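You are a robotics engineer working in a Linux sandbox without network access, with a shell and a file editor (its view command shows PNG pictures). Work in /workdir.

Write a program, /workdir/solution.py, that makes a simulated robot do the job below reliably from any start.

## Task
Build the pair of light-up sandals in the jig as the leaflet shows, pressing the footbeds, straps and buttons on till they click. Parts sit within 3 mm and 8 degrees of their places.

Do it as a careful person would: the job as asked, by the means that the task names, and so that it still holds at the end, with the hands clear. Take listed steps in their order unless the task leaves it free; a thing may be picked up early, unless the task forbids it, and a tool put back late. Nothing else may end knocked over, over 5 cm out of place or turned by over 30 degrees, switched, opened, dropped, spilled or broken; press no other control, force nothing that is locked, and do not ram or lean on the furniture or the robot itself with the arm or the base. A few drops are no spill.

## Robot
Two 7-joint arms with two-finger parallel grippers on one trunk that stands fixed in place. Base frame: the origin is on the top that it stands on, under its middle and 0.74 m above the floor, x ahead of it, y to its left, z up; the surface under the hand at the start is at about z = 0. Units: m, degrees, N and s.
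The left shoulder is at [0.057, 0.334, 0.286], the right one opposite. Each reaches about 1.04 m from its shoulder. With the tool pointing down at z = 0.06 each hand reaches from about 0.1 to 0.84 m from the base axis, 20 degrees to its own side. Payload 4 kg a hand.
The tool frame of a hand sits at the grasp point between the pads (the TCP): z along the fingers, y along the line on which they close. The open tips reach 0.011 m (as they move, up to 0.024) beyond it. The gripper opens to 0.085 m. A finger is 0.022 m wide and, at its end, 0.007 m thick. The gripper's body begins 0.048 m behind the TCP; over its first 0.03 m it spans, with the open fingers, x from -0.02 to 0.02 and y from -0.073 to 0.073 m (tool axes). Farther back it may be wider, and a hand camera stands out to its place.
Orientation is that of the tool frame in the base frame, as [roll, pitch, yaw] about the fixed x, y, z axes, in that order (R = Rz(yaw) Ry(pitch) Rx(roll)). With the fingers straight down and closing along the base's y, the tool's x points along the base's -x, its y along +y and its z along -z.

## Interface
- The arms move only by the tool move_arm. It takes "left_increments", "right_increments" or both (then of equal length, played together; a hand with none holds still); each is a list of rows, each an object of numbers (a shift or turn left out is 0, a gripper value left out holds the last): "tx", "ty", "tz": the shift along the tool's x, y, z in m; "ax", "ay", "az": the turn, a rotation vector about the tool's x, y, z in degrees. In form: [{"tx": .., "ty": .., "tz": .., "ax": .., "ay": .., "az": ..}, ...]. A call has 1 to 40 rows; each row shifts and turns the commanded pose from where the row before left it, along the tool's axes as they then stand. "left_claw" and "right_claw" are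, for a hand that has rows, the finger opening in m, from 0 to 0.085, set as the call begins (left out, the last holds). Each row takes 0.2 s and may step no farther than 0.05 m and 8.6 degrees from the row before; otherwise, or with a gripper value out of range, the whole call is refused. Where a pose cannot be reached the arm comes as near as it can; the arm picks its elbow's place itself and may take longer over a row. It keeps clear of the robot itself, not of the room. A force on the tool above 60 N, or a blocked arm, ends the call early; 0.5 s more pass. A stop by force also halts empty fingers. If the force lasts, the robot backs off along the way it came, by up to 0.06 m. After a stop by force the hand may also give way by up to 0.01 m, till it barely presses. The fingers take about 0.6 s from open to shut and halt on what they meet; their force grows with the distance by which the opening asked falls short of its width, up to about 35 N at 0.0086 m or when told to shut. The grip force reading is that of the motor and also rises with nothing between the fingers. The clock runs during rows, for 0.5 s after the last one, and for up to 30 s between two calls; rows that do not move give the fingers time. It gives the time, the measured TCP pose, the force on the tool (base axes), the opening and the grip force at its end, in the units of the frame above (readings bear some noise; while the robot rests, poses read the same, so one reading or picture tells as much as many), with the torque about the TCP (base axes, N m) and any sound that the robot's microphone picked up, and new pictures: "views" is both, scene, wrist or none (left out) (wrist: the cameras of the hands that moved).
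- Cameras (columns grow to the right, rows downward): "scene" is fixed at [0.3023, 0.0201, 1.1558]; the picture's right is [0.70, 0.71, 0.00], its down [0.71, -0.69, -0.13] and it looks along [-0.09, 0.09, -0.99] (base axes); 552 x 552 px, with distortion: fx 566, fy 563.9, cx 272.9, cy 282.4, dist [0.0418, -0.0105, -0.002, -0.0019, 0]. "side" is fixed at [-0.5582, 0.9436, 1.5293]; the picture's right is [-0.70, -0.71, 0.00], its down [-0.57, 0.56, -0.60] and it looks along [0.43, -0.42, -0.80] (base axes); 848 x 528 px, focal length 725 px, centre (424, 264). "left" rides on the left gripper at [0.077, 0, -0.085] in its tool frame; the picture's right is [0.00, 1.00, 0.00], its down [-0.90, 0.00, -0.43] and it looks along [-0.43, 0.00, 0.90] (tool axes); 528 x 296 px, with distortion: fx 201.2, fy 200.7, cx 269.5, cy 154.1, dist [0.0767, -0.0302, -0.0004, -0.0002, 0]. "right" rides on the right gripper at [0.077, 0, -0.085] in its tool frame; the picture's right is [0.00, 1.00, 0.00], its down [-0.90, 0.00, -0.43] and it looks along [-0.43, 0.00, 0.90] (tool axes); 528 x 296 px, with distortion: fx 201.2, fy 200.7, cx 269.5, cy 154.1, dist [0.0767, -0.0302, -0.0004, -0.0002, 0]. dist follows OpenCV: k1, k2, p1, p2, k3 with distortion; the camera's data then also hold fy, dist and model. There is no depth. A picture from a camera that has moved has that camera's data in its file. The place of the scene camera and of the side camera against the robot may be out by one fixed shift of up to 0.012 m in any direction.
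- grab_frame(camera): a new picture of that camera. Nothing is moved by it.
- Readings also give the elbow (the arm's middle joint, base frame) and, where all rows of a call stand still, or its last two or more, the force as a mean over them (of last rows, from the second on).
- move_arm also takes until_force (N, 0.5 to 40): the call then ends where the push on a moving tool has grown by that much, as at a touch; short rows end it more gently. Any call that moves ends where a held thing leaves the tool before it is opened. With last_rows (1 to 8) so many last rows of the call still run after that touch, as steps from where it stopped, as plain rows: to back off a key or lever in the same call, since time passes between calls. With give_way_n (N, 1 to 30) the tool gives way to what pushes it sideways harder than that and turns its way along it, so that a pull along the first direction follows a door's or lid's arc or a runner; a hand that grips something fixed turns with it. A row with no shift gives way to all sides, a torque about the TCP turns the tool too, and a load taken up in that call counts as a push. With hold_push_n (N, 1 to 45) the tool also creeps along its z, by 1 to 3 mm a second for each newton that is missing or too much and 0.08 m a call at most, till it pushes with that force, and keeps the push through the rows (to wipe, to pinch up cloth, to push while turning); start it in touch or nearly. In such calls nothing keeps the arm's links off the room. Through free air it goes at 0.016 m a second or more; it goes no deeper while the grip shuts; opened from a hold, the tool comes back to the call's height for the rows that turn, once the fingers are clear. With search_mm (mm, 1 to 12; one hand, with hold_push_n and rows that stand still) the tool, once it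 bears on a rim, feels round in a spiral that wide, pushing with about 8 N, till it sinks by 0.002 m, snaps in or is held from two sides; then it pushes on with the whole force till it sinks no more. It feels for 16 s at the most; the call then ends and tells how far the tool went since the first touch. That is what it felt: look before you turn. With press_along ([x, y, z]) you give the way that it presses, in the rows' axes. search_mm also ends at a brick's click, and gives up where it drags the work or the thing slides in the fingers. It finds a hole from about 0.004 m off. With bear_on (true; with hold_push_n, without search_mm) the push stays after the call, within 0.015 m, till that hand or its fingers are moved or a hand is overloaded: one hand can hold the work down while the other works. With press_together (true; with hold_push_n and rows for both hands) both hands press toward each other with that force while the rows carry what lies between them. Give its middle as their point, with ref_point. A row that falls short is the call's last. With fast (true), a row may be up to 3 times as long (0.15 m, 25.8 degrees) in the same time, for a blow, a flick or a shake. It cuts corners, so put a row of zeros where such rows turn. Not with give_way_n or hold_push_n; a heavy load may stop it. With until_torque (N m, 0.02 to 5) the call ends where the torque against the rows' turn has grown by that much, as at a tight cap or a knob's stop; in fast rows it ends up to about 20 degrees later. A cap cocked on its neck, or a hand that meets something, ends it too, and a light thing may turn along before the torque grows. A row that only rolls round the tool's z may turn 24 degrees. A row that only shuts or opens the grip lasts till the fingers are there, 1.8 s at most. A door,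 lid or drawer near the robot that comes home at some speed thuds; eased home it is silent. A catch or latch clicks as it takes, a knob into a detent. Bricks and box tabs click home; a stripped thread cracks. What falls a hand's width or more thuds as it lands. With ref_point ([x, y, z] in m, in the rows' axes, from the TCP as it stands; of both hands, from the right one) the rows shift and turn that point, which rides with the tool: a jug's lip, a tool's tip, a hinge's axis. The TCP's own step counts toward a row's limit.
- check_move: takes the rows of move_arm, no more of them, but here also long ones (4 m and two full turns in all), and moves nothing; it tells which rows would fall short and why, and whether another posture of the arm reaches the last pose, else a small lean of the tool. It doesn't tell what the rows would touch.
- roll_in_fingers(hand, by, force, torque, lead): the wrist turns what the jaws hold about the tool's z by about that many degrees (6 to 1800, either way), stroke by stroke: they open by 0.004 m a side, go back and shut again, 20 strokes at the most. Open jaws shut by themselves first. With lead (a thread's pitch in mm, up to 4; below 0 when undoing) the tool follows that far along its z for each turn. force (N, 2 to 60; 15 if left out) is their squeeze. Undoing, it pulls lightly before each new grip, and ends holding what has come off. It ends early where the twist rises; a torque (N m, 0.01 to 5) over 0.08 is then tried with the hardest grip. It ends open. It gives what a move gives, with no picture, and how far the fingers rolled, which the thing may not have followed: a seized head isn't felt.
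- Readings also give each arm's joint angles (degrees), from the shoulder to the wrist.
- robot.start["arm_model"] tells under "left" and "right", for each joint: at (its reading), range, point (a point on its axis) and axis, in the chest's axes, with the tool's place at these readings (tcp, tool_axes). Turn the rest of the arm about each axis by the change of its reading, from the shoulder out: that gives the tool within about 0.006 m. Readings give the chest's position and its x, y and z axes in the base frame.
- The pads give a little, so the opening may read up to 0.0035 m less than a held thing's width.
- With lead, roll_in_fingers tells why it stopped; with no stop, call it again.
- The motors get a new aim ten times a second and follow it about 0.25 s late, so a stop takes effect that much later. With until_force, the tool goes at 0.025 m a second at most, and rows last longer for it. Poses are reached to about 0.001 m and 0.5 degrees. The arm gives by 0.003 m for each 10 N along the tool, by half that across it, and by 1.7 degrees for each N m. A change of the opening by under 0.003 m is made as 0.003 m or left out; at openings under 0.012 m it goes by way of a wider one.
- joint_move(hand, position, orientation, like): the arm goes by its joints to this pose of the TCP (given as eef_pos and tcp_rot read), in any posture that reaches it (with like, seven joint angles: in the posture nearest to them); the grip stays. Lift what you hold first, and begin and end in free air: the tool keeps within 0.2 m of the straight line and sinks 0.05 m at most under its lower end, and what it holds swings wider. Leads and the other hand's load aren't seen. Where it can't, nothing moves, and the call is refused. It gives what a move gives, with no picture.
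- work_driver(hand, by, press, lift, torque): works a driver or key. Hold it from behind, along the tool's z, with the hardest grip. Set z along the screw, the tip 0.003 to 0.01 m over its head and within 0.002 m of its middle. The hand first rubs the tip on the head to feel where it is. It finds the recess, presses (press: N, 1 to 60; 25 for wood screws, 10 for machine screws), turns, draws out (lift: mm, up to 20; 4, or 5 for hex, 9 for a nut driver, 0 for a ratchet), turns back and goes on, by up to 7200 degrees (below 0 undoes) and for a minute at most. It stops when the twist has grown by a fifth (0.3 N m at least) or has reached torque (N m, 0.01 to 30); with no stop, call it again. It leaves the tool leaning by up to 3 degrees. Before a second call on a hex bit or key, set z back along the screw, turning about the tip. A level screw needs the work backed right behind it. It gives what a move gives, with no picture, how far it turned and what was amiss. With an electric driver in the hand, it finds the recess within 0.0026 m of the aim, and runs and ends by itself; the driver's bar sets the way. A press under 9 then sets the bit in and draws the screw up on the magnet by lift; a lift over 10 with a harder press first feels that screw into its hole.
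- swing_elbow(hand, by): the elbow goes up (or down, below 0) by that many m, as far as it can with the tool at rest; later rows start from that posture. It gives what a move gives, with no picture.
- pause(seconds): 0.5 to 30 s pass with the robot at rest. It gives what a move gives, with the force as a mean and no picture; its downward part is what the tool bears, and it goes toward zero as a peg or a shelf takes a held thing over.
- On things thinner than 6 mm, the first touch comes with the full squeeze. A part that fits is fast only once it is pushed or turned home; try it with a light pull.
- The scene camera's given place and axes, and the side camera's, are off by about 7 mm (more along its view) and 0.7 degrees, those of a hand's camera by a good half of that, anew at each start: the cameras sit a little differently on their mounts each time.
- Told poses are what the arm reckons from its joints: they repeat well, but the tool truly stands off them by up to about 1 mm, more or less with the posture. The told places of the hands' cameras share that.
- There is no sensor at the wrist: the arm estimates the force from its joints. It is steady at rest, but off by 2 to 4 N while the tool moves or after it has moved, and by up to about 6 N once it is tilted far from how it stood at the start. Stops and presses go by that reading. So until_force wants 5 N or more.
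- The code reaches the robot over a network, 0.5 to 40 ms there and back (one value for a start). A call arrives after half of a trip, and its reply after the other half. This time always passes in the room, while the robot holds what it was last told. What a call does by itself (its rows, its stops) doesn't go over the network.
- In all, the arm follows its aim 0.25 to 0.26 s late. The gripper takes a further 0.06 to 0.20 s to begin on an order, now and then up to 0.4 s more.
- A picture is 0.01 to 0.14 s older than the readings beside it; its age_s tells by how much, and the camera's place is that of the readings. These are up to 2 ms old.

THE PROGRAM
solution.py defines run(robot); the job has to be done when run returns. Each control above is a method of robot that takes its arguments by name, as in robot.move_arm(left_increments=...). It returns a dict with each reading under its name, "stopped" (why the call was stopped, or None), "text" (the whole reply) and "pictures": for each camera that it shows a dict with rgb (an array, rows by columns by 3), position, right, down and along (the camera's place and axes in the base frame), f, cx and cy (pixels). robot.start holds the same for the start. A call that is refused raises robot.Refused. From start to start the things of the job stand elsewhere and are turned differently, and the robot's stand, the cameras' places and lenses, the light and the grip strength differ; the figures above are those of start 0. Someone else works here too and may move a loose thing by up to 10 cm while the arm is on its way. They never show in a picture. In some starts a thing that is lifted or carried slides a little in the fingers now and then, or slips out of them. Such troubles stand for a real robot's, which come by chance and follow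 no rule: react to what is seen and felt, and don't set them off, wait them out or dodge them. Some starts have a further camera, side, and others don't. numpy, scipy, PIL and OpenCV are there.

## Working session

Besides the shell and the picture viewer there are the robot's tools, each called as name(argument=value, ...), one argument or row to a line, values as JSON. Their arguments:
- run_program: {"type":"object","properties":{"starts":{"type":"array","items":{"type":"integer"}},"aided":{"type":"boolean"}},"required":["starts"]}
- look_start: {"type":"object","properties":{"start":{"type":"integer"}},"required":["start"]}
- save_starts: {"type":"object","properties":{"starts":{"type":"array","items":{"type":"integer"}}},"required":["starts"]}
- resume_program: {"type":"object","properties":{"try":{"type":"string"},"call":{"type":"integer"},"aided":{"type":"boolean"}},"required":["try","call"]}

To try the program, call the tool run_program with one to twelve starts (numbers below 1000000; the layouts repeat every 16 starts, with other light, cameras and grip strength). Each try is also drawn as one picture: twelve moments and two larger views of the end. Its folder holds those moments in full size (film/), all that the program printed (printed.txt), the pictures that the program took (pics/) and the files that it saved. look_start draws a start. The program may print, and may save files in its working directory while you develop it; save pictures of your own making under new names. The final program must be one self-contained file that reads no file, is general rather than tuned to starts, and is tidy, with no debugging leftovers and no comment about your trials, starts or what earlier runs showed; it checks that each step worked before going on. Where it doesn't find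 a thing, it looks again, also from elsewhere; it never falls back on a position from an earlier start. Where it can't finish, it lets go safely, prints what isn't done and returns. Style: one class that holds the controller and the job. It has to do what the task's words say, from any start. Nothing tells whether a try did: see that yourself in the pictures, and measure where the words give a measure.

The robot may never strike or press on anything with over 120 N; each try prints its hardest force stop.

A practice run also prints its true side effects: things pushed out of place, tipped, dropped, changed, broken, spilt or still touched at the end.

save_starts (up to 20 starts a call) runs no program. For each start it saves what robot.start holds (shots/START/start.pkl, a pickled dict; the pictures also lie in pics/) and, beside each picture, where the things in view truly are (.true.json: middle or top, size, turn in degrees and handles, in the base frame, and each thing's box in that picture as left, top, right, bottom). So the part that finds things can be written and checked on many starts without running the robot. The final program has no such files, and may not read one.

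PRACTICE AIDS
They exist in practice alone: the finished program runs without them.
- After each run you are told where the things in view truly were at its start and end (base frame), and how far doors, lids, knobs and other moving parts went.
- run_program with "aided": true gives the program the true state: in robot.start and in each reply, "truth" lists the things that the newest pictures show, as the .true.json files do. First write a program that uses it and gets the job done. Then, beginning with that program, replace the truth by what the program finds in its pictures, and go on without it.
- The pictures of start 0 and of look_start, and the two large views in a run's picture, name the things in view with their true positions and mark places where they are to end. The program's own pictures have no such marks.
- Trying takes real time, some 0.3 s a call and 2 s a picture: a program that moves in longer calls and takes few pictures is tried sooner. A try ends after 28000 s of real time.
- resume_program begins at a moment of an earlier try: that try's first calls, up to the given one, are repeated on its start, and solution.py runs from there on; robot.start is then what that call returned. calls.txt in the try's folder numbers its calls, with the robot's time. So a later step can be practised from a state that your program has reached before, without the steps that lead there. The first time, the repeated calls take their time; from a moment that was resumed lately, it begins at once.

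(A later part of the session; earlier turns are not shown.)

View /workdir/runs/035_start163/film.png

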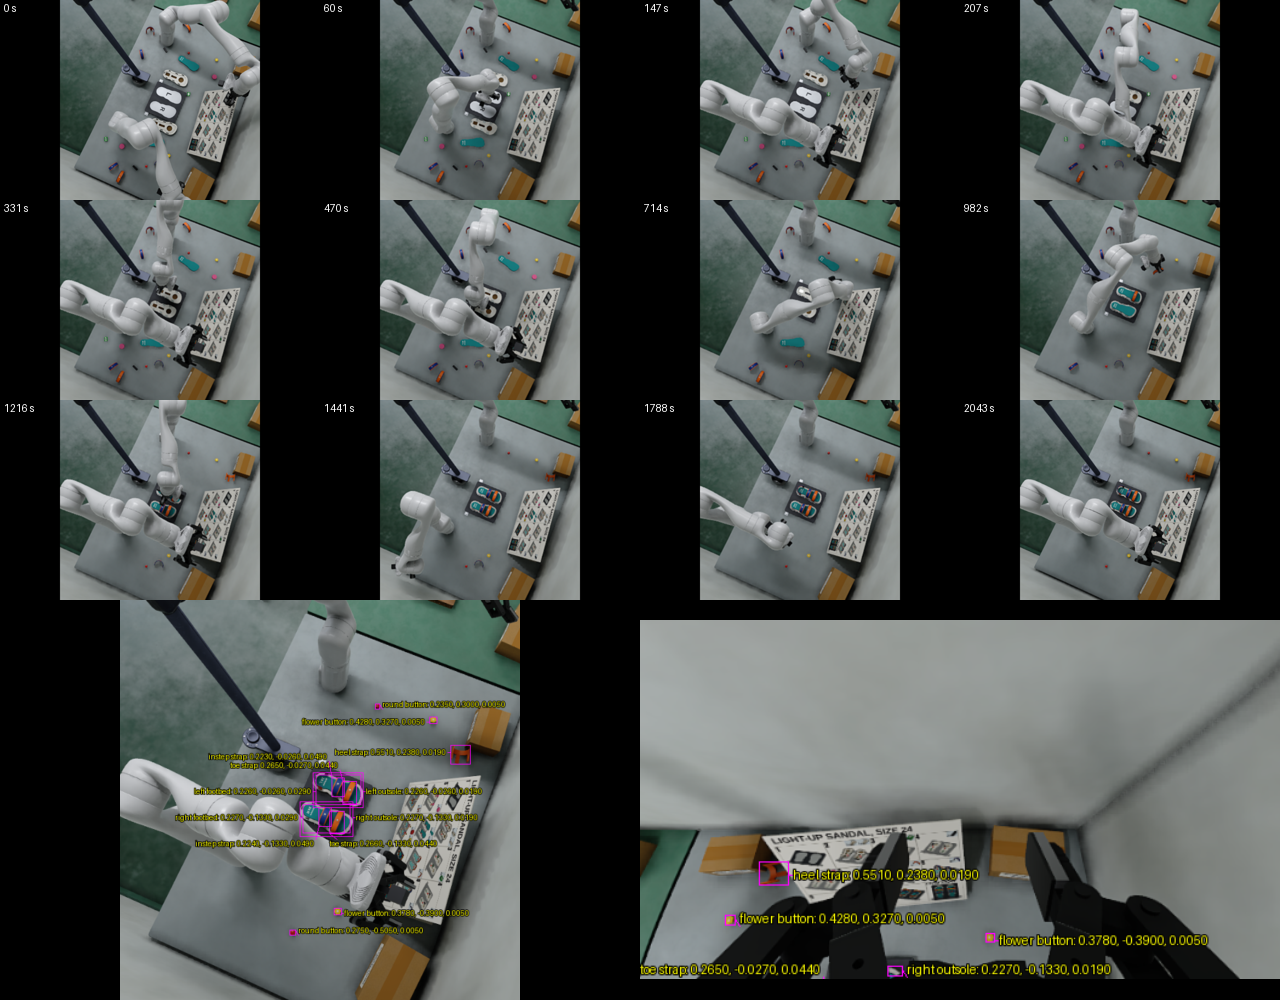

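```bash
cd /workdir && sed -n 950,1420p main.py
```

```text
        cell = 0.004
        xs, ys = np.arange(-0.1, 0.65, cell), np.arange(-0.6, 0.6, cell)
        grid = np.stack([*np.meshgrid(xs, ys), np.full((len(ys), len(xs)), JIG_TOP / 1000)], -1)
        rgb = cv2.remap(view["rgb"], self.project(view, grid).astype(np.float32), None, cv2.INTER_LINEAR)
        grey = rgb.max(2)
        seen = grey > 0
        if seen.mean() < 0.05:
            return 0.0, None
        dark = np.clip(3.6 - 5 * grey / np.median(grey[seen]), -1, 1) * seen
        best = 0.0, None
        for yaw in range(-102, -77, 3):
            def area(outline):
                corners = level(outline, 0) @ turn(Z, yaw).T / (1000 * cell) + 50
                return cv2.fillPoly(np.zeros((101, 101), np.float32), [np.int32(np.round(corners[:, :2]))], 1)

            plate, around = area(oblong(*np.multiply(JIG_HALF, 2))), area(oblong(*np.multiply(JIG_HALF, 2.3)))
            nests = sum(area(sole_outline(side) + [x, 0]) for side, x in NEST_X.items())
            pattern = sum(weight * mask / mask.sum() for weight, mask in
                          ((0.5, plate - nests), (-0.3, nests), (-0.2, around - plate)))
            score = cv2.filter2D(dark, -1, pattern, borderType=cv2.BORDER_CONSTANT)
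            row, column = np.unravel_index(score.argmax(), score.shape)
            if score.max() > best[0]:
                best = float(score.max()), frame([xs[column], ys[row], 0], yaw=yaw)
        return best

    def vantage(self, hands, target, distance, bearing, slant=0):
        """A picture of the target from a wrist camera that has a free sight of it, best at this bearing and lean."""
        paths, costs = [], []
        for hand in hands:
            if self.opening(hand) < 0.06 and self.clearance(hand, self.joints(hand)[None], OPEN, 0.05)[0] > 0.005:
                self.move(hand, claw=OPEN, rest=2)
        for yaw, lean, back in itertools.product(range(-180, 180, 30), (0, 15, -25), (0, 0.04)):
            tool = frame(rot=down(yaw, lean))
            sight = tool[:3, :3] @ turn(Y, -15) @ Z
            if (self.room_gap(target - np.outer(np.arange(0.03, distance + back, 0.02), sight)) > 0).all():
                tool[:3, 3] = target - (distance + back) * sight - (tool @ CAMERA)[:3, 3]
                paths.append([tool])
                costs.append(abs(lean - slant) / 40 + abs(wrap(yaw - bearing)) / 30 + 40 * back)
        reached = paths and self.reach(hands, paths, np.array(costs), TRAVEL_FLOOR - 0.02)
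        return self.look(reached[0]) if reached else None

    def find_jig(self, views):
        for attempt in range(5):
            score, pose = best_of([self.spot_jig(view) for view in views])
            self.jig = frame([0.22, 0, 0], yaw=-90) if pose is None else pose
            self.leaflet = self.jig @ frame(0.11 * Y)
            if score > 0.4:
                return
            view = self.vantage(["left"], np.array([0.15, 0.15 * (-1) ** attempt, 0]), 0.5, 45 * attempt)
            views = [self.look("scene")] + [view] * (view is not None)
        raise RuntimeError("the jig isn't to be seen")

    def learn_mount(self, hand, views):
        """How well these views of the jig and the fingers can be matched, how the camera then sits, and the jig."""
        def scene(delta):
            cameras = [view["tool"] @ mount @ nudge(delta[:6]) for view in views]
            return [(view, camera, *thing) for view, camera in zip(views, cameras) for thing in
                    ((*view["hiders"][0], []), (self.jig_model, jig @ nudge(delta[6:]), view["hiders"]))]

        jigs = np.array([self.fit(view, self.jig_model, self.spot_jig(view)[1], (10, 10, 10, 0.7, 0.7, 4),
                                  (8, 8, 5, 3, 2))[0] for view in views])
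        jig = frame(jigs[:, :3, 3].mean(0) * [1, 1, 0], yaw=np.median([heading(jig) for jig in jigs]))
        slopes = np.vstack([np.c_[-view["camera"][:3, :3], X, Y] for view in views])
        shifts = np.linalg.lstsq(slopes, (jigs - jig)[:, :3, 3].ravel(), rcond=0.01)[0]
        mount, jig = self.mount[hand] @ frame(shifts[:3]), frame([*shifts[3:], 0]) @ jig
        sigma = np.array([0.003] * 3 + [0.012] * 3 + [0.01, 0.01, 0.002, 1e-6, 1e-6, 0.1])
        delta, quality = max((self.adjust(scene, sigma, radii) for radii in ((5, 4, 3, 2), (9, 7, 5, 3, 2))),
                             key=lambda result: result[1])
        return quality, mount @ nudge(delta[:6]), jig @ nudge(delta[6:])

    def spot_leaflet(self, views):
        """The score and pose of the leaflet's stand by its print in these views; the origin is under its front edge."""
        sheet, shades, results = leaflet_print(), [], []
        for view in views:
            free = ~self.silhouette(view, view["hiders"], 15) if view["hiders"] else np.ones(view["rgb"].shape[:2])
            shades.append(np.float32(np.dstack([np.log(cv2.blur(view["rgb"].mean(2), (3, 3)) + 10) * free, free])))
        plane = 0.005 * np.stack([*np.meshgrid(np.arange(-58, 68), np.arange(60)), np.zeros((60, 126))], -1)
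        for ahead, yaw in itertools.product(np.arange(0.11, 0.3, 0.004), range(-14, 15, 2)):
            pose, ink, count = self.jig @ frame([0, ahead, 0], yaw=yaw), 0, 0.1
            points = carry(pose @ frame(rot=turn(X, LEAFLET_TILT)), plane)
            for view, shade in zip(views, shades):
                flat = cv2.remap(shade, np.float32(self.project(view, points)), None, cv2.INTER_LINEAR)
                around = cv2.blur(flat, (19, 17))
                ink += (around[..., 0] / (around[..., 1] + 1e-4) * flat[..., 1] - flat[..., 0]).clip(-0.4, 0.4)
                count += flat[..., 1]
            scores = cv2.matchTemplate(ink / np.sqrt(count), sheet, cv2.TM_CCOEFF_NORMED)[0]
            results.append((scores.max(), pose @ frame((0.005 * scores.argmax() - 0.08) * X)))
        return best_of(results)

    def find_leaflet(self, views):
        """Place the leaflet by these views, or else by new ones; gives the views that it took."""
        for bearing in (0, 90, -90, 0):
            score, pose = self.spot_leaflet(views)
            if score > 0.33:
                self.leaflet = pose
                return views
            view = self.vantage(SIDES, carry(self.jig, np.array([0.02, 0.15, 0.29])), 0.2, bearing)
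            views = views + [view] * (view is not None)
        raise RuntimeError("the leaflet isn't to be seen")

    def calibrate(self, hand):
        """Learn how the hand's camera sits from pictures of the jig, and give those pictures."""
        views = []
        for bearings, least in (((0, 100, -100), 0.78), ((50, -50, 180), 0.6)):
            views += [view for bearing in bearings if (view := self.vantage([hand], self.jig[:3, 3], 0.25, bearing))
                      and self.spot_jig(view)[0] > 0.3]
            quality, mount, jig = self.learn_mount(hand, views) if len(views) > 1 else (0, None, None)
            if quality > least:
                self.mount[hand], self.jig = mount, jig
                return [dict(view, camera=view["tool"] @ mount) for view in views]
        raise RuntimeError(f"the {hand} hand's camera doesn't make out the jig")

    # ------------------------------------------------------------ finding the parts

    @staticmethod
    def coloured(view, family):
        """Where the picture has the colours of this family, and the tint of each spot."""
        low, high, least, _ = FAMILIES[family]
        hue, saturation, value = np.moveaxis(cv2.cvtColor(view["rgb"], cv2.COLOR_RGB2HSV), 2, 0)
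        saturation = saturation * value / (value + 15)
        tint = np.dstack([np.cos(np.radians(hue)), np.sin(np.radians(hue)), 0 * hue])
        tint *= np.clip((saturation - 0.1) / 0.4, 0, 1)[..., None]
        return ((hue - low) % 360 < (high - low) % 360) & (saturation > least), tint

    @staticmethod
    def darkness(view, covered):
        """From 0 to 1: how much darker than the ground around it each grey spot is."""
        grey = view["rgb"].max(2)
        plain = (np.ptp(view["rgb"], axis=2) < 0.15 * grey + 8) & ~covered
        bench = np.float32(plain & (grey > 0.6 * np.median(np.append(grey[~covered], 0))))
        around = cv2.blur(grey * bench, (61, 61)) / (cv2.blur(bench, (61, 61)) + 1e-3)
        return np.clip(0.5 + 4 * (0.62 - grey / (around + 1)), 0, 1) * plain

    def patches(self, view, mask, covered):
        """The mask's patches that lie whole on the bench; those close together count as one."""
        _, ids, _, middles = cv2.connectedComponentsWithStats(cv2.dilate(np.uint8(mask), np.ones((5, 5))))
        ids, edge = ids * mask, np.pad(covered[1:-1, 1:-1], 1, constant_values=True)
        eye, groups, areas = view["camera"][:3, 3], [], np.bincount(ids.ravel())
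        for i in sorted(range(1, len(areas)), key=lambda i: -areas[i]):
            place = self.on_level(view, middles[i], 0.01)
            across, ahead, _ = carry(inv(self.jig), place)
            if areas[i] > 3 and abs(across) < 0.65 and -0.38 < ahead < 0.35 and length(place - eye) < 0.55:
                near = [members for first, members in groups if length(first - place) < 0.016]
                near[0].append(i) if near else groups.append((place, [i]))
        for place, members in groups:
            patch = np.isin(ids, members)
            if not (patch & edge).any() and self.room_gap(np.linspace(place, eye, 20)).min() > -0.015:
                yield patch

    @staticmethod
    def cut_out(view, tint, patch, weight=1.0):
        """A window around the patch, with the tints in it and how much each of its spots counts."""
        left, top, width, height = cv2.boundingRect(np.uint8(patch))
        pad = max(width, height) // 3 + 4
        window = (left - pad, top - pad, width + 2 * pad, height + 2 * pad)
        grown_patch = cv2.dilate(np.uint8(patch), np.ones((3, 3)))
        image = np.dstack([tint * grown_patch[..., None], np.ones(patch.shape) * weight])
        image = cv2.blur(cv2.warpAffine(np.float32(image), np.c_[np.eye(2), -np.array(window[:2])], window[2:]), (2, 2))
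        return dict(view=view, window=window, seen=image[..., :3], weight=image[..., 3:])

    def lay_over(self, cut, model, pose, centred=False):
        """How well the model's colours cover those in the cut-out; if centred, it is first shifted onto them."""
        view, window, seen = cut["view"], cut["window"], cut["seen"]
        labels = self.draw(view, [(model, pose)], window, int(np.clip(200 // max(window[2:]), 1, 4)))
        drawn = cv2.blur(cv2.resize(TINTS[labels], window[2:], interpolation=cv2.INTER_AREA), (3, 3))
        if length(drawn * cut["weight"]).sum() < 1:
            return 0.0, pose
        if centred:
            ours, theirs = (middle_of(length(image)) + window[:2] for image in (drawn * cut["weight"], seen))
            drawn = cv2.warpAffine(drawn, np.c_[np.eye(2), theirs - ours], window[2:])
            z = carry(pose, model["dots"].mean(0))[2]
            pose = frame(np.subtract(*self.on_level(view, np.array([theirs, ours]), z))) @ pose
        drawn *= cut["weight"]
        return 1 - 1.5 * length(drawn - seen).sum() / (length(drawn) + length(seen)).sum(), pose

    def recognise(self, view, kinds, tint, patch):
        """(score, kind, pose) for each of these kinds that may be what makes the patch."""
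        cut, extent = self.cut_out(view, tint, patch), cv2.boundingRect(np.uint8(patch))[2:]
        for kind in kinds:
            model, turns, guesses, tried = kind["model"], kind["period"] > 30, [], np.zeros(0)
            place = self.on_level(view, middle_of(np.float32(patch)), model["dots"][:, 2].mean()) * [1, 1, 0]
            for yaw in range(0, kind["period"], 12) if turns else [0]:
                pose = frame(place, yaw=yaw) @ frame(-model["dots"].mean(0) * [1, 1, 0])
                size = np.ptp(self.project(view, carry(pose, model["dots"][::3])), axis=0)
                if (abs(size - extent) < 0.3 * size.max() + 3).all():
                    guesses.append(self.lay_over(cut, model, pose, centred=True))
            for overlap, pose in sorted(guesses, key=lambda guess: -guess[0]):
                if overlap > 0.15 and len(tried) < 3 and (abs(wrap(heading(pose) - tried, kind["period"])) > 20).all():
                    tried = np.append(tried, heading(pose))
                    pose, quality = self.fit(view, model, pose, (5, 5, 0, 0, 0, 15 * turns), (4, 3, 2))
                    yield (2 * self.lay_over(cut, model, pose)[0] + quality) / 3, kind, pose

    def recognise_outsole(self, view, kinds, patch):
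        """(score, kind, pose) for each outsole whose round pocket may be this patch."""
        place = self.on_level(view, middle_of(np.float32(patch)), 0.01) * [1, 1, 0]
        scale = view["focal"][0] / length(place - view["camera"][:3, 3])
        if not 0.012 < math.sqrt(patch.sum()) / scale < 0.045:
            return
        spots = np.array([(x, y, BED_FLOOR) for y in (-20, -11, -2, -50, -62) for x in (-18, 0, 18)]) / 1000
        guesses = []
        for yaw in range(0, 360, 4):
            pose = frame(place, yaw=yaw) @ frame([0, -0.0415, 0])
            at = np.float32(self.project(view, carry(pose, spots))).reshape(-1, 3, 2)
            grey = cv2.remap(view["rgb"], at, None, cv2.INTER_LINEAR).min(2)
            guesses.append(((grey[:, ::2].min(1) - grey[:, 1]).mean() / (grey.mean() + 20), pose))
        contrast, pose = best_of(guesses)
        for kind in kinds if contrast > 0.3 else []:
            fitted, quality = self.fit(view, kind["model"], pose, (5, 5, 0, 0, 0, 8), (6, 4, 3, 2))
            yield quality, kind, fitted

    def silhouette(self, view, things, grow):
        return cv2.dilate(np.uint8(self.draw(view, things) > 0), np.ones((grow, grow))) > 0

    def open_bench(self, view):
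        """Where the picture looks onto the bench, rather than the leaflet, a column or the room."""
        spots = np.stack(np.meshgrid(*(np.arange(1.5, size, 4) for size in view["rgb"].shape[1::-1])), -1)
        places = self.on_level(view, spots, 0.008)
        across, ahead, _ = np.moveaxis(carry(inv(self.jig), places), -1, 0)
        clear = (self.room_gap(places) > -0.008) & (across > -0.6) & (-0.35 < ahead) & (ahead < 0.285)
        return cv2.resize(np.float32(clear), view["rgb"].shape[1::-1]) > 0.5

    def detect(self, view):
        """The loose parts that this picture shows."""
        covered, parts = self.silhouette(view, view["hiders"], 7), []
        known = covered | self.silhouette(view, [(self.jig_model["plate"], self.jig), *self.bodies(self.built())], 3)
        for family, (*_, enough) in FAMILIES.items():
            kinds = [kind for kind in self.kinds.values() if kind["family"] == family]
            mask, tint = self.coloured(view, family)
            mask &= covered | ~known
            if family == "dark":
                things = self.bodies([part for part in parts + self.loose if part["kind"]["family"] != family])
                dark = self.darkness(view, known | self.silhouette(view, things + view["hiders"], 3))
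< truncated lines 233-234 >
... self.patches(view, mask, covered):
                results = list(self.recognise_outsole(view, kinds, patch) if family == "brown"
                               else self.recognise(view, kinds, tint, patch))
                if results and best_of(results)[0] > enough:
                    score, kind, pose = best_of(results)
                    worth = score - length((pose - view["camera"])[:3, 3]) - 0.5 * (family == "dark")
                    parts.append(dict(kind=kind, pose=pose, worth=worth))
        return parts

    # ------------------------------------------------------------ keeping stock

    @staticmethod
    def bodies(parts):
        return [(part["kind"]["model"], part["pose"]) for part in parts]

    def built(self):
        return [part for sandal in self.sandals.values() for part in sandal.values()]

    @staticmethod
    def overlap(a, b):
        """Whether the middle of one part lies on the other."""
        dots = [np.float32(carry(part["pose"], part["kind"]["model"]["dots"][::4])[:, :2]) for part in (a, b)]
        return length((a["pose"] - b["pose"])[:2, 3]) < 0.12 and any(
            cv2.pointPolygonTest(cv2.convexHull(p), q.mean(0).tolist(), True) > -0.008 for p, q in (dots, dots[::-1]))

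    def take_stock(self, view):
        """Merge the parts in this picture into the list of loose ones, mark that piece of bench as seen, and give them.

        While a part is known to have fallen, nothing new is taken at first sight: it may lie any way up."""
        parts = self.detect(view)
        for part in parts:
            olds = [old for old in self.loose if self.overlap(old, part)]
            known = any(old["kind"] is part["kind"] for old in olds)
            if all(part["worth"] > old["worth"] - 0.1 for old in olds) and (known or not self.fallen):
                self.loose = [old for old in self.loose if not self.overlap(old, part)] + [part]
        cells, eye = carry(self.jig, self.cells), view["camera"][:3, 3]
        free = ~self.silhouette(view, view["hiders"] + self.bodies(self.built()), 25)
        odd = np.max([self.likeness(view["rgb"], paint) for paint in PAINTS if paint != "brown"], axis=0) > 0.7
        odd &= free & self.open_bench(view) & ~self.silhouette(view, view["hiders"] + self.bodies(self.loose), 7)
        odd = self.sample(view, cv2.dilate(cv2.erode(np.uint8(odd), np.ones((3, 3))), np.ones((21, 21))), cells)
        free = self.sample(view, np.pad(free[15:-15, 15:-15], 15), cells)
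        near = np.clip((0.5 - length(cells - eye)) / 0.2, 0, 1)
        near *= self.room_gap(np.linspace(cells + 0.01 * Z, eye, 12)).min(0) > 0
        self.unseen = np.maximum(self.unseen * (1 - 0.9 * free * near), 3 * odd * near * self.interest)
        return parts

    def forget(self, part):
        self.loose = [other for other in self.loose if other is not part]

    def lose(self, place, fallen=False):
        """The part being worked on is somewhere around this place."""
        self.last_place = place * [1, 1, 0]
        self.fallen |= fallen
        around = np.exp(-(length(carry(self.jig, self.cells) - self.last_place) / 0.15) ** 2)
        self.unseen, self.interest = self.unseen + 2 * around, np.maximum(self.interest, around)

    def search(self):
        """Look at the piece of bench that is least known, the nearer to the last place the better; gives the view."""
        cells = carry(self.jig, self.cells)
        self.unseen *= self.room_gap(cells) > 0
        near = np.exp(-(length(cells[:, None] - cells) / 0.09) ** 2)
        best = (near @ self.unseen * (self.unseen > 0) * np.exp(-length(cells - self.last_place) / 0.5)).argmax()
        self.unseen *= 1 - 0.5 * near[best]
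        self.interest *= 1 - 0.7 * near[best]
        view = self.vantage(SIDES, cells[best], 0.29, self.random.uniform(-180, 180))
        if view is not None:
            self.take_stock(view)
        return view

    def stock(self, kind):
        """The likeliest loose parts of this kind, as many as are still needed, and whether that is all of them."""
        count = sum(name == kind["name"] for _, name in self.todo())
        parts = sorted((part for part in self.loose if part["kind"] is kind), key=lambda part: -part["worth"])
        return parts[:count], len(parts) >= count

    def survey(self):
        """Look over the bench till all the parts have been seen."""
        self.last_place = self.jig[:3, 3]
        for _ in range(24):
            if self.unseen.max() < 1.5 and all(self.stock(kind)[1] for kind in self.kinds.values()):
                break
            view = self.search()
            self.last_place = self.last_place if view is None else view["camera"][:3, 3] * [1, 1, 0]

    def find(self, kind):
        """The loose part of this kind that is nearest to the last place; None if there is none."""
        studied = []
        for attempt in range(30):
            if self.stock(kind)[1] and not self.fallen:
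                break
            view = self.search()
            if view is not None and (self.fallen or attempt > 2 and not self.stock(kind)[1]):
                clues = [clue for clue in self.clues(view, kind)
                         if sum(length(clue - old) < 0.03 for old in studied) < 2]
                if clues:
                    studied.append(clues[0])
                    self.study(kind, clues[0])
        self.fallen = False
        return min(self.stock(kind)[0], key=lambda part: length(part["pose"][:3, 3] - self.last_place), default=None)

    # ------------------------------------------------------------ finding a part that lies any way up

    def traces(self, view, kind):
        """The tints in the picture that a stray part of this kind would explain, and how much each spot counts."""
        parts = self.loose + self.built()
        alike = [(part["kind"]["colours"], part["pose"]) for part in parts if part["kind"]["family"] == kind["family"]]
        clear = self.open_bench(view) & ~self.silhouette(view, view["hiders"] + alike, 7)
        behind = self.silhouette(view, view["hiders"] + self.bodies(parts), 3)
        mask, tint = self.coloured(view, kind["family"])
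        if kind["family"] == "dark":
            plate = np.uint8(self.silhouette(view, [(self.jig_model["plate"], self.jig)], 1) & ~behind)
            grounds = [clear & (cv2.erode(ground, np.ones((5, 5))) > 0) for ground in (plate, 1 - plate)]
            dark, clear = sum(self.darkness(view, ~ground) for ground in grounds), grounds[0] | grounds[1]
            mask = cv2.morphologyEx(np.uint8(dark > 0.5), cv2.MORPH_OPEN, np.ones((4, 4))) > 0
            tint = dark[..., None] * Z
        mask &= clear
        return tint * mask[..., None], np.where(behind & ~mask, 0.4, 1) * clear

    def clues(self, view, kind):
        """Places at which this picture shows traces of a stray part of this kind, the likeliest first."""
        strength, eye, found = length(self.traces(view, kind)[0]), view["camera"][:3, 3], []
        if kind["paints"]:
            strength *= np.max([self.likeness(view["rgb"], paint) for paint in kind["paints"]], axis=0)
        count, ids = cv2.connectedComponents(cv2.dilate(np.uint8(strength > 0.3), np.ones((7, 7))))
        for i in range(1, count):
            place = self.on_level(view, middle_of(np.float32(strength * (ids == i))), 0.012)
            area = strength[ids == i].sum() * (length(place - eye) / view["focal"][0]) ** 2
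            if area > 3e-5 and length(place - eye) < 0.45:
                found.append((min(area, 3e-4) * math.exp(-length(place - self.last_place) / 0.15), place))
        return [place for _, place in sorted(found, key=lambda clue: -clue[0])]

    def guess_poses(self, kind, cuts, centre):
        """Poses at which the part's colours cover those in the cut-outs: the best for each of several ways up."""
        def overlap(pose, centred=False):
            return np.mean([self.lay_over(cut, kind["colours"], pose @ origin, centred)[0] for cut in cuts])

        def sighted(pose):
            places = [self.lay_over(cut, kind["colours"], pose @ origin, True)[1] @ inv(origin)[:, 3] for cut in cuts]
            sights = [unit((place - cut["view"]["camera"][:, 3])[:3]) for place, cut in zip(places, cuts)]
            across = [1.001 * np.eye(3) - np.outer(sight, sight) for sight in sights]
            crossing = np.linalg.solve(sum(across), sum(a @ place[:3] for a, place in zip(across, places)))
            return frame(crossing, pose[:3, :3])

        origin, guesses = frame(-kind["colours"]["dots"].mean(0)), []
        for up in itertools.product((0, 1, -1), repeat=3):
            if any(up) and math.degrees(math.atan2(up[1], up[0])) % 360 < kind["period"]:
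                rot = Rotation.align_vectors([Z], [up])[0].as_matrix()
                poses = [frame(centre, turn(Z, yaw) @ rot) for yaw in range(0, 360, 20)]
                guesses.append(best_of([(overlap(pose, True) + 0.03 * (up == (0, 0, 1)), pose) for pose in poses]))
        for _, pose in sorted(guesses, key=lambda guess: -guess[0])[:6]:
            score, pose = best_of([(overlap(start), start) for start in (pose, sighted(pose))])
            for size in (2, 2, 1, 1, 1, 0.5, 0.5):
                for step in np.diag(np.repeat([0.002, 0.1], 3)) * size:
                    for moved in (pose @ nudge(step), pose @ nudge(-step)):
                        score, pose = best_of([(score, pose), (overlap(moved), moved)])
            yield pose @ origin

    def cut_around(self, kind, views, place):
        """The middle of the traces that these pictures show near this place, and cut-outs of those traces."""
        size, traces, cuts = length(kind["model"]["dots"] - kind["middle"]).max(), [], []
        grid, votes = place * [1, 1, 0] + 0.003 * np.mgrid[-16:17, -16:17, 1:24].reshape(3, -1).T, 0
        for view in views:
            tint, weight = self.traces(view, kind)
            scale = view["focal"][0] / length(place - view["camera"][:3, 3])
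            votes += np.sqrt(self.sample(view, cv2.GaussianBlur(length(tint), None, scale * size / 2), grid))
            traces.append((tint, weight, scale))
        centre = grid[votes.argmax()]
        for view, (tint, weight, scale) in zip(views, traces):
            around = np.stack(np.meshgrid(*map(np.arange, weight.shape[::-1])), -1) - self.project(view, centre)
            patch = (length(tint) > 0) & (length(around) < scale * (1.5 * size + 0.005))
            if length(tint)[patch].sum() > 20:
                cuts.append(self.cut_out(view, tint, patch, weight))
        return centre, cuts

    def hole_darkness(self, views, pose):
        """How much darker than its rim the middle of a button's underside looks, if it lies in this pose."""
        points = carry(pose, level(np.vstack([circle(0.001, 8), circle(0.0054, 8)]), 0))
        shades = [np.median(self.sample(view, view["rgb"].max(2), points).reshape(2, -1), axis=1) for view in views
                  if unit(pose[:3, 3] - view["camera"][:3, 3]) @ pose[:3, 2] > 0.3]
        return max((1 - hole / (rim + 1) for hole, rim in shades), default=0.35)

    def fit_freely(self, kind, cuts, guess, others, tilt):
        """The score and the pose at which the part meets all these cut-outs; it may tilt by about so many radians."""
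        def scene(delta):
            pose = pivot @ nudge(delta) @ inv(pivot) @ guess
            return [(view, view["camera"], kind["model"], pose, others + view["hiders"]) for view in views]

        pivot, views = frame(middle(kind, guess)), [cut["view"] for cut in cuts]
        delta, quality = self.adjust(scene, np.array([0.003, 0.003, 0.003, tilt, tilt, 0.1]), (6, 4, 3, 2))
        pose = scene(delta)[0][3]
        return (2 * np.mean([self.lay_over(cut, kind["colours"], pose)[0] for cut in cuts]) + quality) / 3, pose

    def locate(self, kind, views, place, guesses):
        """The score and the pose of a stray part of this kind, from pictures of it from several sides."""
        def doubt(pose):
            return max(twin[2, :3] @ self.doubted for twin in twins(kind, pose)) > 0.9

        def buried(pose):
            return sum((depth_in(part["kind"], carry(inv(part["pose"]) @ pose, kind["corners"])) > 0.001).mean()
                       for part in near if part["kind"]["family"] == "teal")

        (centre, cuts), results = self.cut_around(kind, views, place), [(0.0, None)]
        near = [part for part in self.loose + self.built() if length(part["pose"][:3, 3] - centre) < 0.15]
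        for guess in [*guesses, *self.guess_poses(kind, cuts, centre)] if len(cuts) > 1 else []:
            free = self.fit_freely(kind, cuts, guess, self.bodies(near), 0.1)
            lying = self.fit_freely(kind, cuts, toppled(kind, free[1]), self.bodies(near), 1e-6)
            for (score, pose), bonus in ((free, 0), (lying, 0.04)):
                if "stud" in kind:
                    pose = max(pose, rolled(kind, pose), key=lambda p: self.hole_darkness(views, p) - 0.2 * doubt(p))
                if "reversible" in kind and pose[2, 2] < 0:
                    pose = rolled(kind, pose)
                results.append((score + bonus + 0.01 * pose[2, 2] - 0.06 * doubt(pose) - buried(pose), pose))
        return best_of(results)

    def study(self, kind, place):
        """Look at this place from three sides and from above, and take a part of this kind into stock however it lies.

        A black bar looks alike from all its sides; it is taken to lie flat unless the fingers have felt otherwise."""
        bearing, distance = self.random.uniform(0, 120), 0.18 + 0.4 * np.ptp(kind["model"]["dots"])
        views = [view for way, slant in ((0, -25), (60, 15), (120, -25), (240, -25))
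                 if (view := self.vantage(SIDES, place, distance, bearing + way, slant))]
        guesses = [part["pose"] for view in views for part in self.take_stock(view) if part["kind"] is kind]
        score, pose = self.locate(kind, views, place, guesses) if len(views) > 1 else (0.0, None)
        if score > 0.36:
            if kind["family"] == "dark" and abs(pose[2, 1]) < 0.7:
                to_flat = math.degrees(math.atan2(pose[2, 0], pose[2, 2]))
                pose = rolled(kind, pose, to_flat + 90 * (self.doubted[2] > 0.9))
            pose = raised(pose, -carry(pose, kind["model"]["dots"])[:, 2].min(initial=0))
            centre = middle(kind, pose)
            if pose[2, 2] > 0.98 and centre[2] < kind["middle"][2] + 0.004:
                pose = frame(centre * [1, 1, 0], yaw=heading(pose)) @ frame(-kind["middle"] * [1, 1, 0])
            part = dict(kind=kind, pose=pose, worth=1.0 if on_bench(pose) else 2.0)
            self.loose = [part, *(old for old in self.loose if not self.overlap(old, part)
                                  or old["kind"] is not kind and on_bench(old["pose"]))]
            self.last_place, self.fallen, self.doubted = centre * [1, 1, 0], False, 0 * Z
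    # ------------------------------------------------------------ planning a grip

    def dots(self, parts):
```

```bash
cd /workdir && sed -n 1420,1815p main.py
```

```text
    def dots(self, parts):
        """Points on the jig and on these parts."""
        things = [(self.jig_model, self.jig), *self.bodies(parts)]
        return np.vstack([carry(pose, model["dots"]) for model, pose in things])

    def obstacles(self, parts, around):
        """Points on the jig and on these parts within the gripper's span of a place."""
        dots = self.dots(parts)
        return dots[length((dots - around)[:, :2]) < np.minimum(0.11 + 2 * dots[:, 2], 0.2)]

    @staticmethod
    def finger_room(tool, width, dots):
        """Least distance of these points from the gripper as it straddles something of this width."""
        half, tip = width / 2 + MARGIN, tip_reach(width)
        x, y, z = carry(inv(tool), dots).T
        boxes = [(0, 0.011, half + 0.008, tip), (0, 0.009, half + 0.019, tip - 0.014),
                 (0, 0.02, half + 0.032, tip - 0.036), (0, 0.04, 0.073, -0.048),
                 (0.078, 0.023, 0.025, -0.072), (-0.04, 0.028, 0.03, -0.097)]
        return math.sqrt(min(((abs(x - ahead) - deep).clip(0) ** 2 + (abs(y) - wide).clip(0) ** 2
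                              + (z - end).clip(0) ** 2).min(initial=0.01) for ahead, deep, wide, end in boxes))

    def fitting_holds(self, kind, poses, dots):
        """The holds in which a part that stands upright in one of these poses can be taken and then fitted.

        A hold has a cost, the tool's pose, the part's width, the span to be straddled, and the turn that the closing
        fingers give the part."""
        point, width, angle = kind["grip"]
        for pose, yaw in itertools.product(poses, (0, 180)):
            options = []
            for offset in (0, 0.004, -0.004):
                tool = pose @ frame(point, down(yaw + angle)) @ frame([offset, 0, -tip_reach(width)])
                room = self.finger_room(tool, width, dots)
                if room > 0.001:
                    options.append((150 * abs(offset) + 2 * math.exp(-room / 0.004), tool))
            if options:
                cost, tool = min(options, key=lambda option: option[0])
                yield dict(cost=cost, tool=tool, width=width, span=width, turn=frame(), final=True)

    def fetching_holds(self, kind, pose, dots, twists):
        """The holds in which a part can be taken however it lies, to be set down more nearly upright.

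        Fingers that are twisted about the vertical turn a low part as they close. A tall part would topple, so they
        are tilted sideways instead."""
        own, yaws = carry(pose, kind["model"]["dots"]), range(0, 360, min(kind["period"], 180))
        for (point, width, angle), yaw, twisted, lean in itertools.product(
                kind["handles"], yaws, twists, (0, 14, -14, 26, -26, 38, 47, *LEANS)):
            skew, roll = (0, twisted) if np.ptp(own[:, 2]) > 0.03 else (twisted, 0)
            handle, span = carry(pose, point), width + 0.0005 * abs(twisted)
            tip = tip_reach(width) - width / 2 * math.sin(math.radians(abs(roll)))
            swing = frame(handle, yaw=skew) @ frame(-handle)
            axis = (swing @ pose)[:3, :3] @ turn(Z, yaw + angle) @ Y
            slope, options = math.degrees(math.asin(np.clip(axis[2], -1, 1))) + roll, []
            if abs(slope) > 35 or span + 2 * MARGIN > OPEN or roll and not 0.008 < width < 0.03:
                continue
            rot = down(math.degrees(math.atan2(-axis[0], axis[1]))) @ turn(X, -slope) @ turn(Y, lean)
            for offset, depth in itertools.product((0, 0.004, -0.004, 0.008, -0.008), (0.007, 0.002, -0.001)):
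                tool = frame(handle, rot) @ frame([offset, 0, depth - tip])
                tool = raised(tool, max(own[:, 2].min() + 0.002 - tip_height(tool, width), 0))
                x, _, z = carry(inv(tool), handle)
                inset = 0.0047 - math.hypot(max(abs(x) - 0.0058, 0), max(z - tip + 0.0047, 0))
                if inset > -0.001:
                    options.append((landing(kind, inv(tool) @ swing @ pose, width)[0] + 100 * abs(x)
                                    + 2 * math.exp(-inset / 0.002), tool))
            for cost, tool in sorted(options, key=lambda option: option[0]):
                _, y, z = carry(inv(tool), own).T
                high = z < tip - 0.014 if width > 0.008 else own[:, 2] > tip_height(tool, width)
                near = np.vstack([dots, own[(abs(y) > span / 2 + 0.002) & high | (z < -0.045)]])
                room = self.finger_room(tool, span, near)
                if room > 0.001 and min(self.finger_room(raised(tool, 0.02), span, dots),
                                        self.finger_room(backed(tool, 0.06), span, near)) > 0.001:
                    cost += abs(lean) / 36 + (abs(slope) + abs(skew)) / 20 + 2 * math.exp(-room / 0.004)
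                    yield dict(cost=cost, tool=tool, width=width, span=span, turn=swing, final=False)
                    break

    def rough_holds(self, kind, pose, dots):
        """The holds in which a small part can be pinched anyhow, to be taken out of a tight spot."""
        own, width = carry(pose, kind["corners"]), np.ptp(kind["corners"], axis=0).min()
        for yaw, lean in itertools.product(range(0, 360, 15) if is_small(kind) else [], (0, 20, -20)):
            rot = down(yaw, lean)
            across = (own - middle(kind, pose)) @ rot[:, 1]
            centre, span = middle(kind, pose) + rot[:, 1] * (across.max() + across.min()) / 2, np.ptp(across)
            for depth, offset in itertools.product((0.002, -0.001, -0.004), (0, 0.005, -0.005, 0.01, -0.01)):
                tool = frame(centre, rot) @ frame([offset, 0, depth - tip_reach(width)])
                tool = raised(tool, max(own[:, 2].min() + 0.002 - tip_height(tool, width), 0))
                x, _, z = carry(inv(tool) @ pose, kind["model"]["dots"]).T
                covered = ((abs(x) < 0.009) & (z < tip_reach(width) - 0.0015)).mean()
                if covered > 0.1 and all(self.finger_room(raised(tool, by), span, dots) > 0.0012 for by in (0, 0.02)):
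                    yield dict(cost=abs(lean) / 20 + 100 * span - 2 * math.log(covered), tool=tool, width=width,
                               span=span, turn=frame(), final=False)
                    break

    def seat(self, side, kind):
        """Where a part belongs."""
        return self.jig @ frame(np.array([NEST_X[side], 0, NEST_FLOOR]) / 1000 + kind["seat"])

    def ways_in(self, side, kind, grip):
        """Paths of the tool down to the part's seat, for a part that lies so in the hand, and how crowded they are.

        Fingers well behind their proper place would catch on the outsole's rim, which narrows toward the heel."""
        seat, support = self.seat(side, kind), self.sandals[side].get(kind.get("stud"))
        dots = self.obstacles([part for part in self.built() if part is not support], seat[:3, 3])
        tools, (point, width, _) = [twin @ inv(grip) for twin in twins(kind, seat)], kind["grip"]
        rooms = np.array([self.finger_room(raised(tool, 0 if kind["force"] else kind["inside"]), width, dots)
                          for tool in tools])
        behind = [(inv(seat) @ tool)[1, 3] < point[1] - 0.0065 for tool in tools]
        return ([[raised(tool, LIFT - seat[2, 3]), tool] for tool in tools],
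                np.where(behind, np.inf, 2 * np.exp(-rooms / 0.004)))

    def onward_costs(self, side, kind, grips):
        """For each hand and each of these grips, the cost of taking the part to its seat."""
        paths, crowding = map(np.concatenate, zip(*(self.ways_in(side, kind, grip) for grip in grips)))
        return np.array([(self.rank(hand, paths, kind["grip"][1])[0] + crowding).reshape(len(grips), -1).min(1)
                         for hand in SIDES])

    def has_failed(self, tool):
        """Whether the fingers have just missed the part from about this pose."""
        return any(length(twist(inv(tool) @ old) * np.repeat([20, 1], 3)) < 0.3 for old in self.shunned)

    def approach(self, side, part):
        """Bring a hand above the part, if possible in a hold in which it can fit it; gives the hand and the hold.

        The hold also tells how the part lies between the open fingers, and between the closed ones."""
        kind, pose = part["kind"], part["pose"]
        dots = self.obstacles([other for other in self.loose + self.built() if other is not part], pose[:3, 3])
        for holds in (self.fitting_holds(kind, twins(kind, pose) if side and on_bench(pose) else [], dots),
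                      *(self.fetching_holds(kind, pose, dots, twists) for twists in ([0], [16, -16, 30, -30])),
                      self.rough_holds(kind, pose, dots)):
            holds = [dict(hold, lie=inv(hold["tool"]) @ pose, grip=inv(hold["tool"]) @ hold["turn"] @ pose)
                     for hold in holds if not self.has_failed(hold["tool"])]
            if holds:
                costs, tools, spans, grips = ([hold[key] for hold in holds] for key in ("cost", "tool", "span", "grip"))
                costs = self.random.uniform(costs, np.add(costs, self.daring))
                costs = costs + (self.onward_costs(side, kind, grips) if holds[0]["final"] else 0)
                reached = self.reach(SIDES, [[backed(tool, LIFT), tool, backed(tool, 0.04)] for tool in tools], costs,
                                     openings=np.array(spans) + 2 * MARGIN)
                if reached:
                    return reached[0], holds[reached[1]]
        self.shunned, self.hindrance = [], side and self.neighbour(part)
        if not self.hindrance:
            stuck = bool(side and self.daring)
            self.forget(part)
            self.lose(pose[:3, 3], fallen=stuck or bool(side) and not on_bench(pose))
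            if stuck:
                self.drag(part, dots)
        raise RuntimeError("no hand can get at it")

    def drag(self, part, dots):
        """Put shut finger tips on a part that can't be gripped, and draw it a little way toward open ground."""
        own, paths, costs = carry(part["pose"], part["kind"]["model"]["dots"]), [], []
        for spot in self.random.choice(own[own[:, 2] >= np.percentile(own[:, 2], 70)], 300):
            yaw, bearing, lean = self.random.uniform((0, 0, -25), (360, 360, 40))
            tool, way = frame(spot, down(yaw, lean)) @ frame(-tip_reach(0) * Z), frame(turn(Z, bearing) @ X * 0.025)
            if min(self.finger_room(pose, 0, dots) for pose in (backed(tool, 0.04), tool, way @ tool)) > 0.001:
                paths.append([tool @ frame(-LIFT * Z), tool, way @ tool])
                costs.append(abs(lean) / 30 - 200 * np.diff(self.room_gap(np.array([spot, carry(way, spot)])))[0])
        reached = paths and self.reach(SIDES, paths, np.array(costs), openings=np.zeros(len(paths)))
        if reached:
            hand, (_, tool, end) = reached[0], paths[reached[1]]
            self.move(hand, claw=0, rest=3)
            self.move(hand, backed(tool, -0.004), step=0.003, until_force=6)
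            self.move(hand, end @ inv(tool) @ raised(self.aim[hand], -0.002), step=0.003, until_force=10)
            self.rise(hand)

    def neighbour(self, part):
        """One of the loose parts that stand closest and highest around this one, or None."""
        options = [(0.0, None)]
        for other in self.loose:
            dots = carry(other["pose"], other["kind"]["model"]["dots"]) - middle(part["kind"], part["pose"])
            if other is not part:
                crowding = (0.045 + 2 * dots[:, 2] - length(dots[:, :2])).max()
                options.append((crowding * self.random.uniform(0.3, 1), other))
        return best_of(options)[1]

    # ------------------------------------------------------------ picking up and putting down

    def look_again(self, hand, part):
        """The part as a new picture shows it, or None."""
        view, kind = self.look(hand), part["kind"]
        self.forget(part)
        self.take_stock(view)
        for other in self.loose:
            if other["kind"] is kind and length((other["pose"] - part["pose"])[:3, 3]) < 0.02:
                return other
        pose, quality = self.fit(view, kind["model"], part["pose"], (3, 3, 0, 0, 0, 5 * (kind["period"] > 30)))
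        if quality < 0.6 or any(self.overlap(other, part) for other in self.loose):
            return None
        self.loose.append(dict(part, pose=pose))
        return self.loose[-1]

    def hover(self, side, part):
        """Hold open fingers above the part, seen anew if it can be; gives the part, the hand and the hold."""
        for _ in range(4):
            hand, hold = self.approach(side, part)
            self.straddle = hold["span"] + 2 * MARGIN
            self.move(hand, claw=self.straddle, rest=2)
            seen = self.look_again(hand, part) if on_bench(part["pose"]) else part
            if seen is None and any(self.overlap(other, part) for other in self.loose):
                break
            part = seen or part
            part["pose"] = min(twins(part["kind"], part["pose"]),
                               key=lambda pose: length(twist(inv(self.aim[hand] @ hold["lie"]) @ pose)[3:]))
            tool = part["pose"] @ inv(hold["lie"])
            miss = twist(inv(self.aim[hand]) @ backed(tool, LIFT))
            dots = self.obstacles([other for other in self.loose + self.built() if other is not part], tool[:3, 3])
            room = self.finger_room(tool, hold["span"], dots)
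            if length(miss[:3]) < 0.008 and length(miss[3:]) < 0.27 and room > 0.0005:
                return part, hand, hold
        self.lose(part["pose"][:3, 3])
        raise RuntimeError("it isn't where it was")

    def look_closely(self, hand, part):
        """The part with its pose as it is seen from just above; raises if it isn't there."""
        kind, pose, sure = part["kind"], part["pose"], any(part is other for other in self.loose)
        view = self.look(hand)
        pose, quality = self.fit(view, kind["model"], pose, (2, 2, 0, 0, 0, 6 * (kind["period"] > 30)),
                                 (5, 3, 2) if sure else (8, 5, 3, 2))
        if "stud" in kind and self.hole_darkness([view], rolled(kind, pose)) > 0.25:
            self.forget(part)
            self.lose(pose[:3, 3], fallen=True)
            raise RuntimeError("it lies upside down")
        if quality < (0.4 if sure else 0.55):
            self.rise(hand)
            pose, part = part["pose"], sure and self.look_again(hand, part)
            if not part or length((part["pose"] - pose)[:3, 3]) > 0.002:
                puzzling = len(self.shunned) > 2
                self.forget(puzzling and part)
                self.lose(pose[:3, 3], fallen=puzzling)
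                raise RuntimeError("it isn't where it was")
        part["pose"] = pose
        return part

    def pick(self, side, part):
        """Take the part up; tells whether the grip is one in which it can be fitted."""
        self.last_place = part["pose"][:3, 3]
        part, hand, hold = self.hover(side, part)
        kind, tool = part["kind"], part["pose"] @ inv(hold["lie"])
        self.shunned.append(tool)
        above = carry(part["pose"], kind["model"]["dots"])[:, 2].max() - tip_height(tool, hold["span"]) + 0.016
        touched = self.move(hand, backed(tool, above), rest=1, until_force=7)
        if not touched and on_bench(part["pose"]):
            part = self.look_closely(hand, part)
            tool = part["pose"] @ inv(hold["lie"])
            self.move(hand, backed(tool, above))
        self.forget(part)
        way = [backed(tool, height) for height in np.linspace(above, 0, min(math.ceil(above / 0.004), 30) + 1)[1:]]
        touched = touched or self.play(hand, way, until_force=7)
        if touched or not self.grasp(hand, kind, hold, tool):
            self.doubted = part["pose"][2, :3] * bool(touched or not (self.is_empty(hand) and hold["final"]))
            self.lose(part["pose"][:3, 3], fallen=True)
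            raise RuntimeError("the fingers didn't get hold of it")
        self.move(hand, raised(self.aim[hand], 0.01), step=0.004)
        self.rise(hand)
        self.shunned = []
        if hold["final"]:
            self.see_load(self.look(hand), 0.0025)
        return hold["final"]

    def grasp(self, hand, kind, hold, tool):
        """Close the fingers, which are meant to be at this tool pose; tells whether they hold the part.

        As a soft part gives way the robot may take it for lost and halt the fingers; they are then told anew."""
        claw = hold["width"] - SQUEEZE
        for _ in range(6):
            before = self.opening(hand)
            if self.move(hand, claw=claw, rest=3):
                claw = min(claw, self.opening(hand) - LEAST_STROKE)
            elif abs(self.opening(hand) - before) < 0.0004:
                break
        miss = self.opening(hand) - hold["width"]
        proper = -0.003 < miss < 0.0012 if is_small(kind) else miss < 0.005
        if self.is_empty(hand) or not proper and (hold["final"] or not is_small(kind)):
            return False
        grip = nudge(twist(inv(self.tool(hand)) @ tool) * [1, 0, 1, 0, 1, 0]) @ hold["grip"]
        self.held = dict(hand=hand, kind=kind, grip=grip, width=hold["width"], gap=self.opening(hand),
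                         trusted=not is_small(kind) or proper and on_bench(tool @ hold["lie"]))
        self.feel_load()
        return True

    def is_empty(self, hand):
        return self.reading[hand + "_finger_force"] < 1.5 or self.opening(hand) < 0.0012

    def feel_load(self):
        """Follow the held part as it squashes or springs back between the fingers; raises if it is gone."""
        held, hand = self.held, self.held["hand"]
        force, gap = self.reading[hand + "_finger_force"], self.opening(hand)
        if self.is_empty(hand):
            self.held = None
            self.move(hand, claw=gap - SQUEEZE, rest=3)
            if not self.is_empty(hand):
                self.held = dict(held, trusted=False)
                raise RuntimeError("it has slid in the fingers")
            self.lose(self.tool(hand)[:3, 3], fallen=True)
            raise RuntimeError("it slipped out of the fingers")
        grip = raised(held["grip"], tip_reach(gap) - tip_reach(held["gap"]))
        share = min((gap + force / PAD_STIFFNESS) / held["width"], 1)
        held.update(grip=grip, gap=gap, model=squashed(held["kind"]["model"], grip, share))

    def see_load(self, view, limit):
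        """Update how the part lies in the hand from this picture; raises if it has shifted by more than the limit."""
        held, tool = self.held, view["tool"]
        before, tips = tool @ held["grip"], tool @ frame(tip_reach(held["gap"]) * Z)
        spread = ((0.7, 0.5, 0.1, 0.2, 0.4, 1) if held["kind"]["period"] == 360 else
                  (0.7, 0.03, 0.05, 0.03, 0.2, 0.03 if is_small(held["kind"]) else 0.4))
        pose, quality = self.fit(view, held["model"], before, spread, (4, 3, 2), tips)
        if quality > 0.3:
            held["grip"], view["hiders"][1] = inv(tool) @ pose, (held["model"], pose)
            if length((pose @ inv(before) @ tips - tips)[:3, 3]) > limit:
                raise RuntimeError("it has slid in the fingers")

    def let_go(self, hand):
        self.held = None
        self.move(hand, claw=max(self.straddle, self.opening(hand)), rest=2)
        self.rise(hand)

    def rise(self, hand):
        """Go up, slowly at first, to the height for travelling; empty fingers first draw back along themselves."""
        centres, radii = self.balls(hand, self.joints(hand)[None], self.opening(hand))
        missing, way = LIFT - (centres[0, :, 2] - radii).min(), raised if self.held else backed
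        if missing > 0.006:
            heights = np.r_[0.004, 0.009, 0.015, np.arange(0.03, missing, 0.02), missing, missing].clip(0, missing)
            self.play(hand, [way(self.aim[hand], height) for height in heights])

    def get_clear(self):
        """Free the working hand from whatever it was doing; it keeps what it holds properly."""
        if self.active and self.held:
            self.rise(self.active)
        elif self.active:
            self.let_go(self.active)

    def free_poses(self, kind, rest):
        """Poses on the bench in which a part that rests so would lie clear of everything, with their costs."""
        tree = cKDTree(self.dots(self.loose + self.built())[:, :2])
        dots = carry(rest, kind["model"]["dots"][::len(kind["model"]["dots"]) // 60 + 1])
        for cell, unseen in zip(self.cells, self.unseen):
            place = carry(self.jig, cell) * [1, 1, 0]
            if abs(cell[1]) < 0.25 and abs(cell[0]) < 0.55 and abs(cell[:2]).max() > 0.12:
                spans = [length((place - arm["shoulder"])[:2]) for arm in self.arms.values()]
                for yaw in range(0, 360, 45):
                    points = carry(frame(place, yaw=yaw), dots)
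                    room = min(tree.query(points[:, :2])[0].min(), self.room_gap(points).min())
                    if room > 0.015:
                        awkward = sum(max(0.3 - span, span - 0.62, 0) for span in spans)
                        yield 10 * awkward + unseen + 2 * math.exp(-room / 0.02), frame(place, yaw=yaw) @ rest

    def set_aside(self, side):
        """Put the held part down on a free spot, as nearly upright as the hand can lean.

        If it is upright and meant for a side, the spot is one from which a hand can take it to its seat."""
        hand, kind, grip, width = (self.held[key] for key in ("hand", "kind", "grip", "width"))
        for attempt in range(8):
            _, rest, fall = landing(kind, grip, width, 1 - attempt // 2 * 0.2)
            upright = rest[2, 2] > 0.985
            spots = sorted(self.free_poses(kind, rest),
                           key=lambda spot: spot[0] + self.random.uniform(0, 0.5 + attempt))
            paths, costs, regrips = [], [], []
            for cost, pose in spots[:120]:
                tool, dots = raised(pose @ inv(grip), fall), self.obstacles(self.loose + self.built(), pose[:3, 3])
                flat = frame(pose[:3, 3] * [1, 1, 0], yaw=heading(pose))
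                holds = list(self.fitting_holds(kind, [flat], dots))
                if len(holds) == 2 and self.finger_room(tool, width, dots) > 0.006:
                    paths.append([raised(tool, LIFT), tool, backed(tool, 0.04)])
                    costs.append(cost + holds[0]["cost"])
                    regrips += [[raised(hold["tool"], LIFT), hold["tool"]] for hold in holds]
                    next_grips = [inv(hold["tool"]) @ flat for hold in holds]
            if paths and side and upright:
                again = np.array([self.rank(other, regrips, OPEN)[0].reshape(-1, 2) for other in SIDES])
                costs = costs + (again + self.onward_costs(side, kind, next_grips)[:, None]).min((0, 2)).clip(0, 20)
            reached = paths and self.reach([hand], paths, np.array(costs))
            if reached and self.put_down(paths[reached[1]][1], upright):
                return
        raise RuntimeError("there is no free spot for it")

    def put_down(self, tool, upright):
        """Lower the held part to the bench and let go of it, unless a new picture shows something in the way."""
        hand, kind, width, pose = self.held["hand"], self.held["kind"], self.held["width"], tool @ self.held["grip"]
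        self.take_stock(self.look(hand))
        dots = self.obstacles(self.loose, tool[:3, 3])
        gap = cKDTree(carry(pose, kind["model"]["dots"])[:, :2]).query(dots[:, :2])[0].min(initial=1)
        if gap < 0.008 or self.finger_room(tool, width, dots) < 0.003:
            return False
        self.move(hand, raised(tool, 0.025))
        self.move(hand, raised(tool, -0.006), step=0.003, until_force=5)
        self.last_place = pose[:3, 3] * [1, 1, 0]
        if upright and self.held["trusted"] and abs(self.tool(hand) - tool)[2, 3] < 0.004:
            self.loose.append(dict(kind=kind, pose=frame(self.last_place, yaw=heading(pose)), worth=1.0))
        else:
            self.lose(self.last_place, fallen=True)
        self.held = None
        self.move(hand, claw=max(width, self.opening(hand) + LEAST_STROKE), rest=3)
        self.let_go(hand)
        return True

    # ------------------------------------------------------------ fitting a part

    def see_seat(self, view, side, kind, seat):
        """The seat as this picture shows it, or None; judged by what the part goes onto, or by its neighbour."""
```

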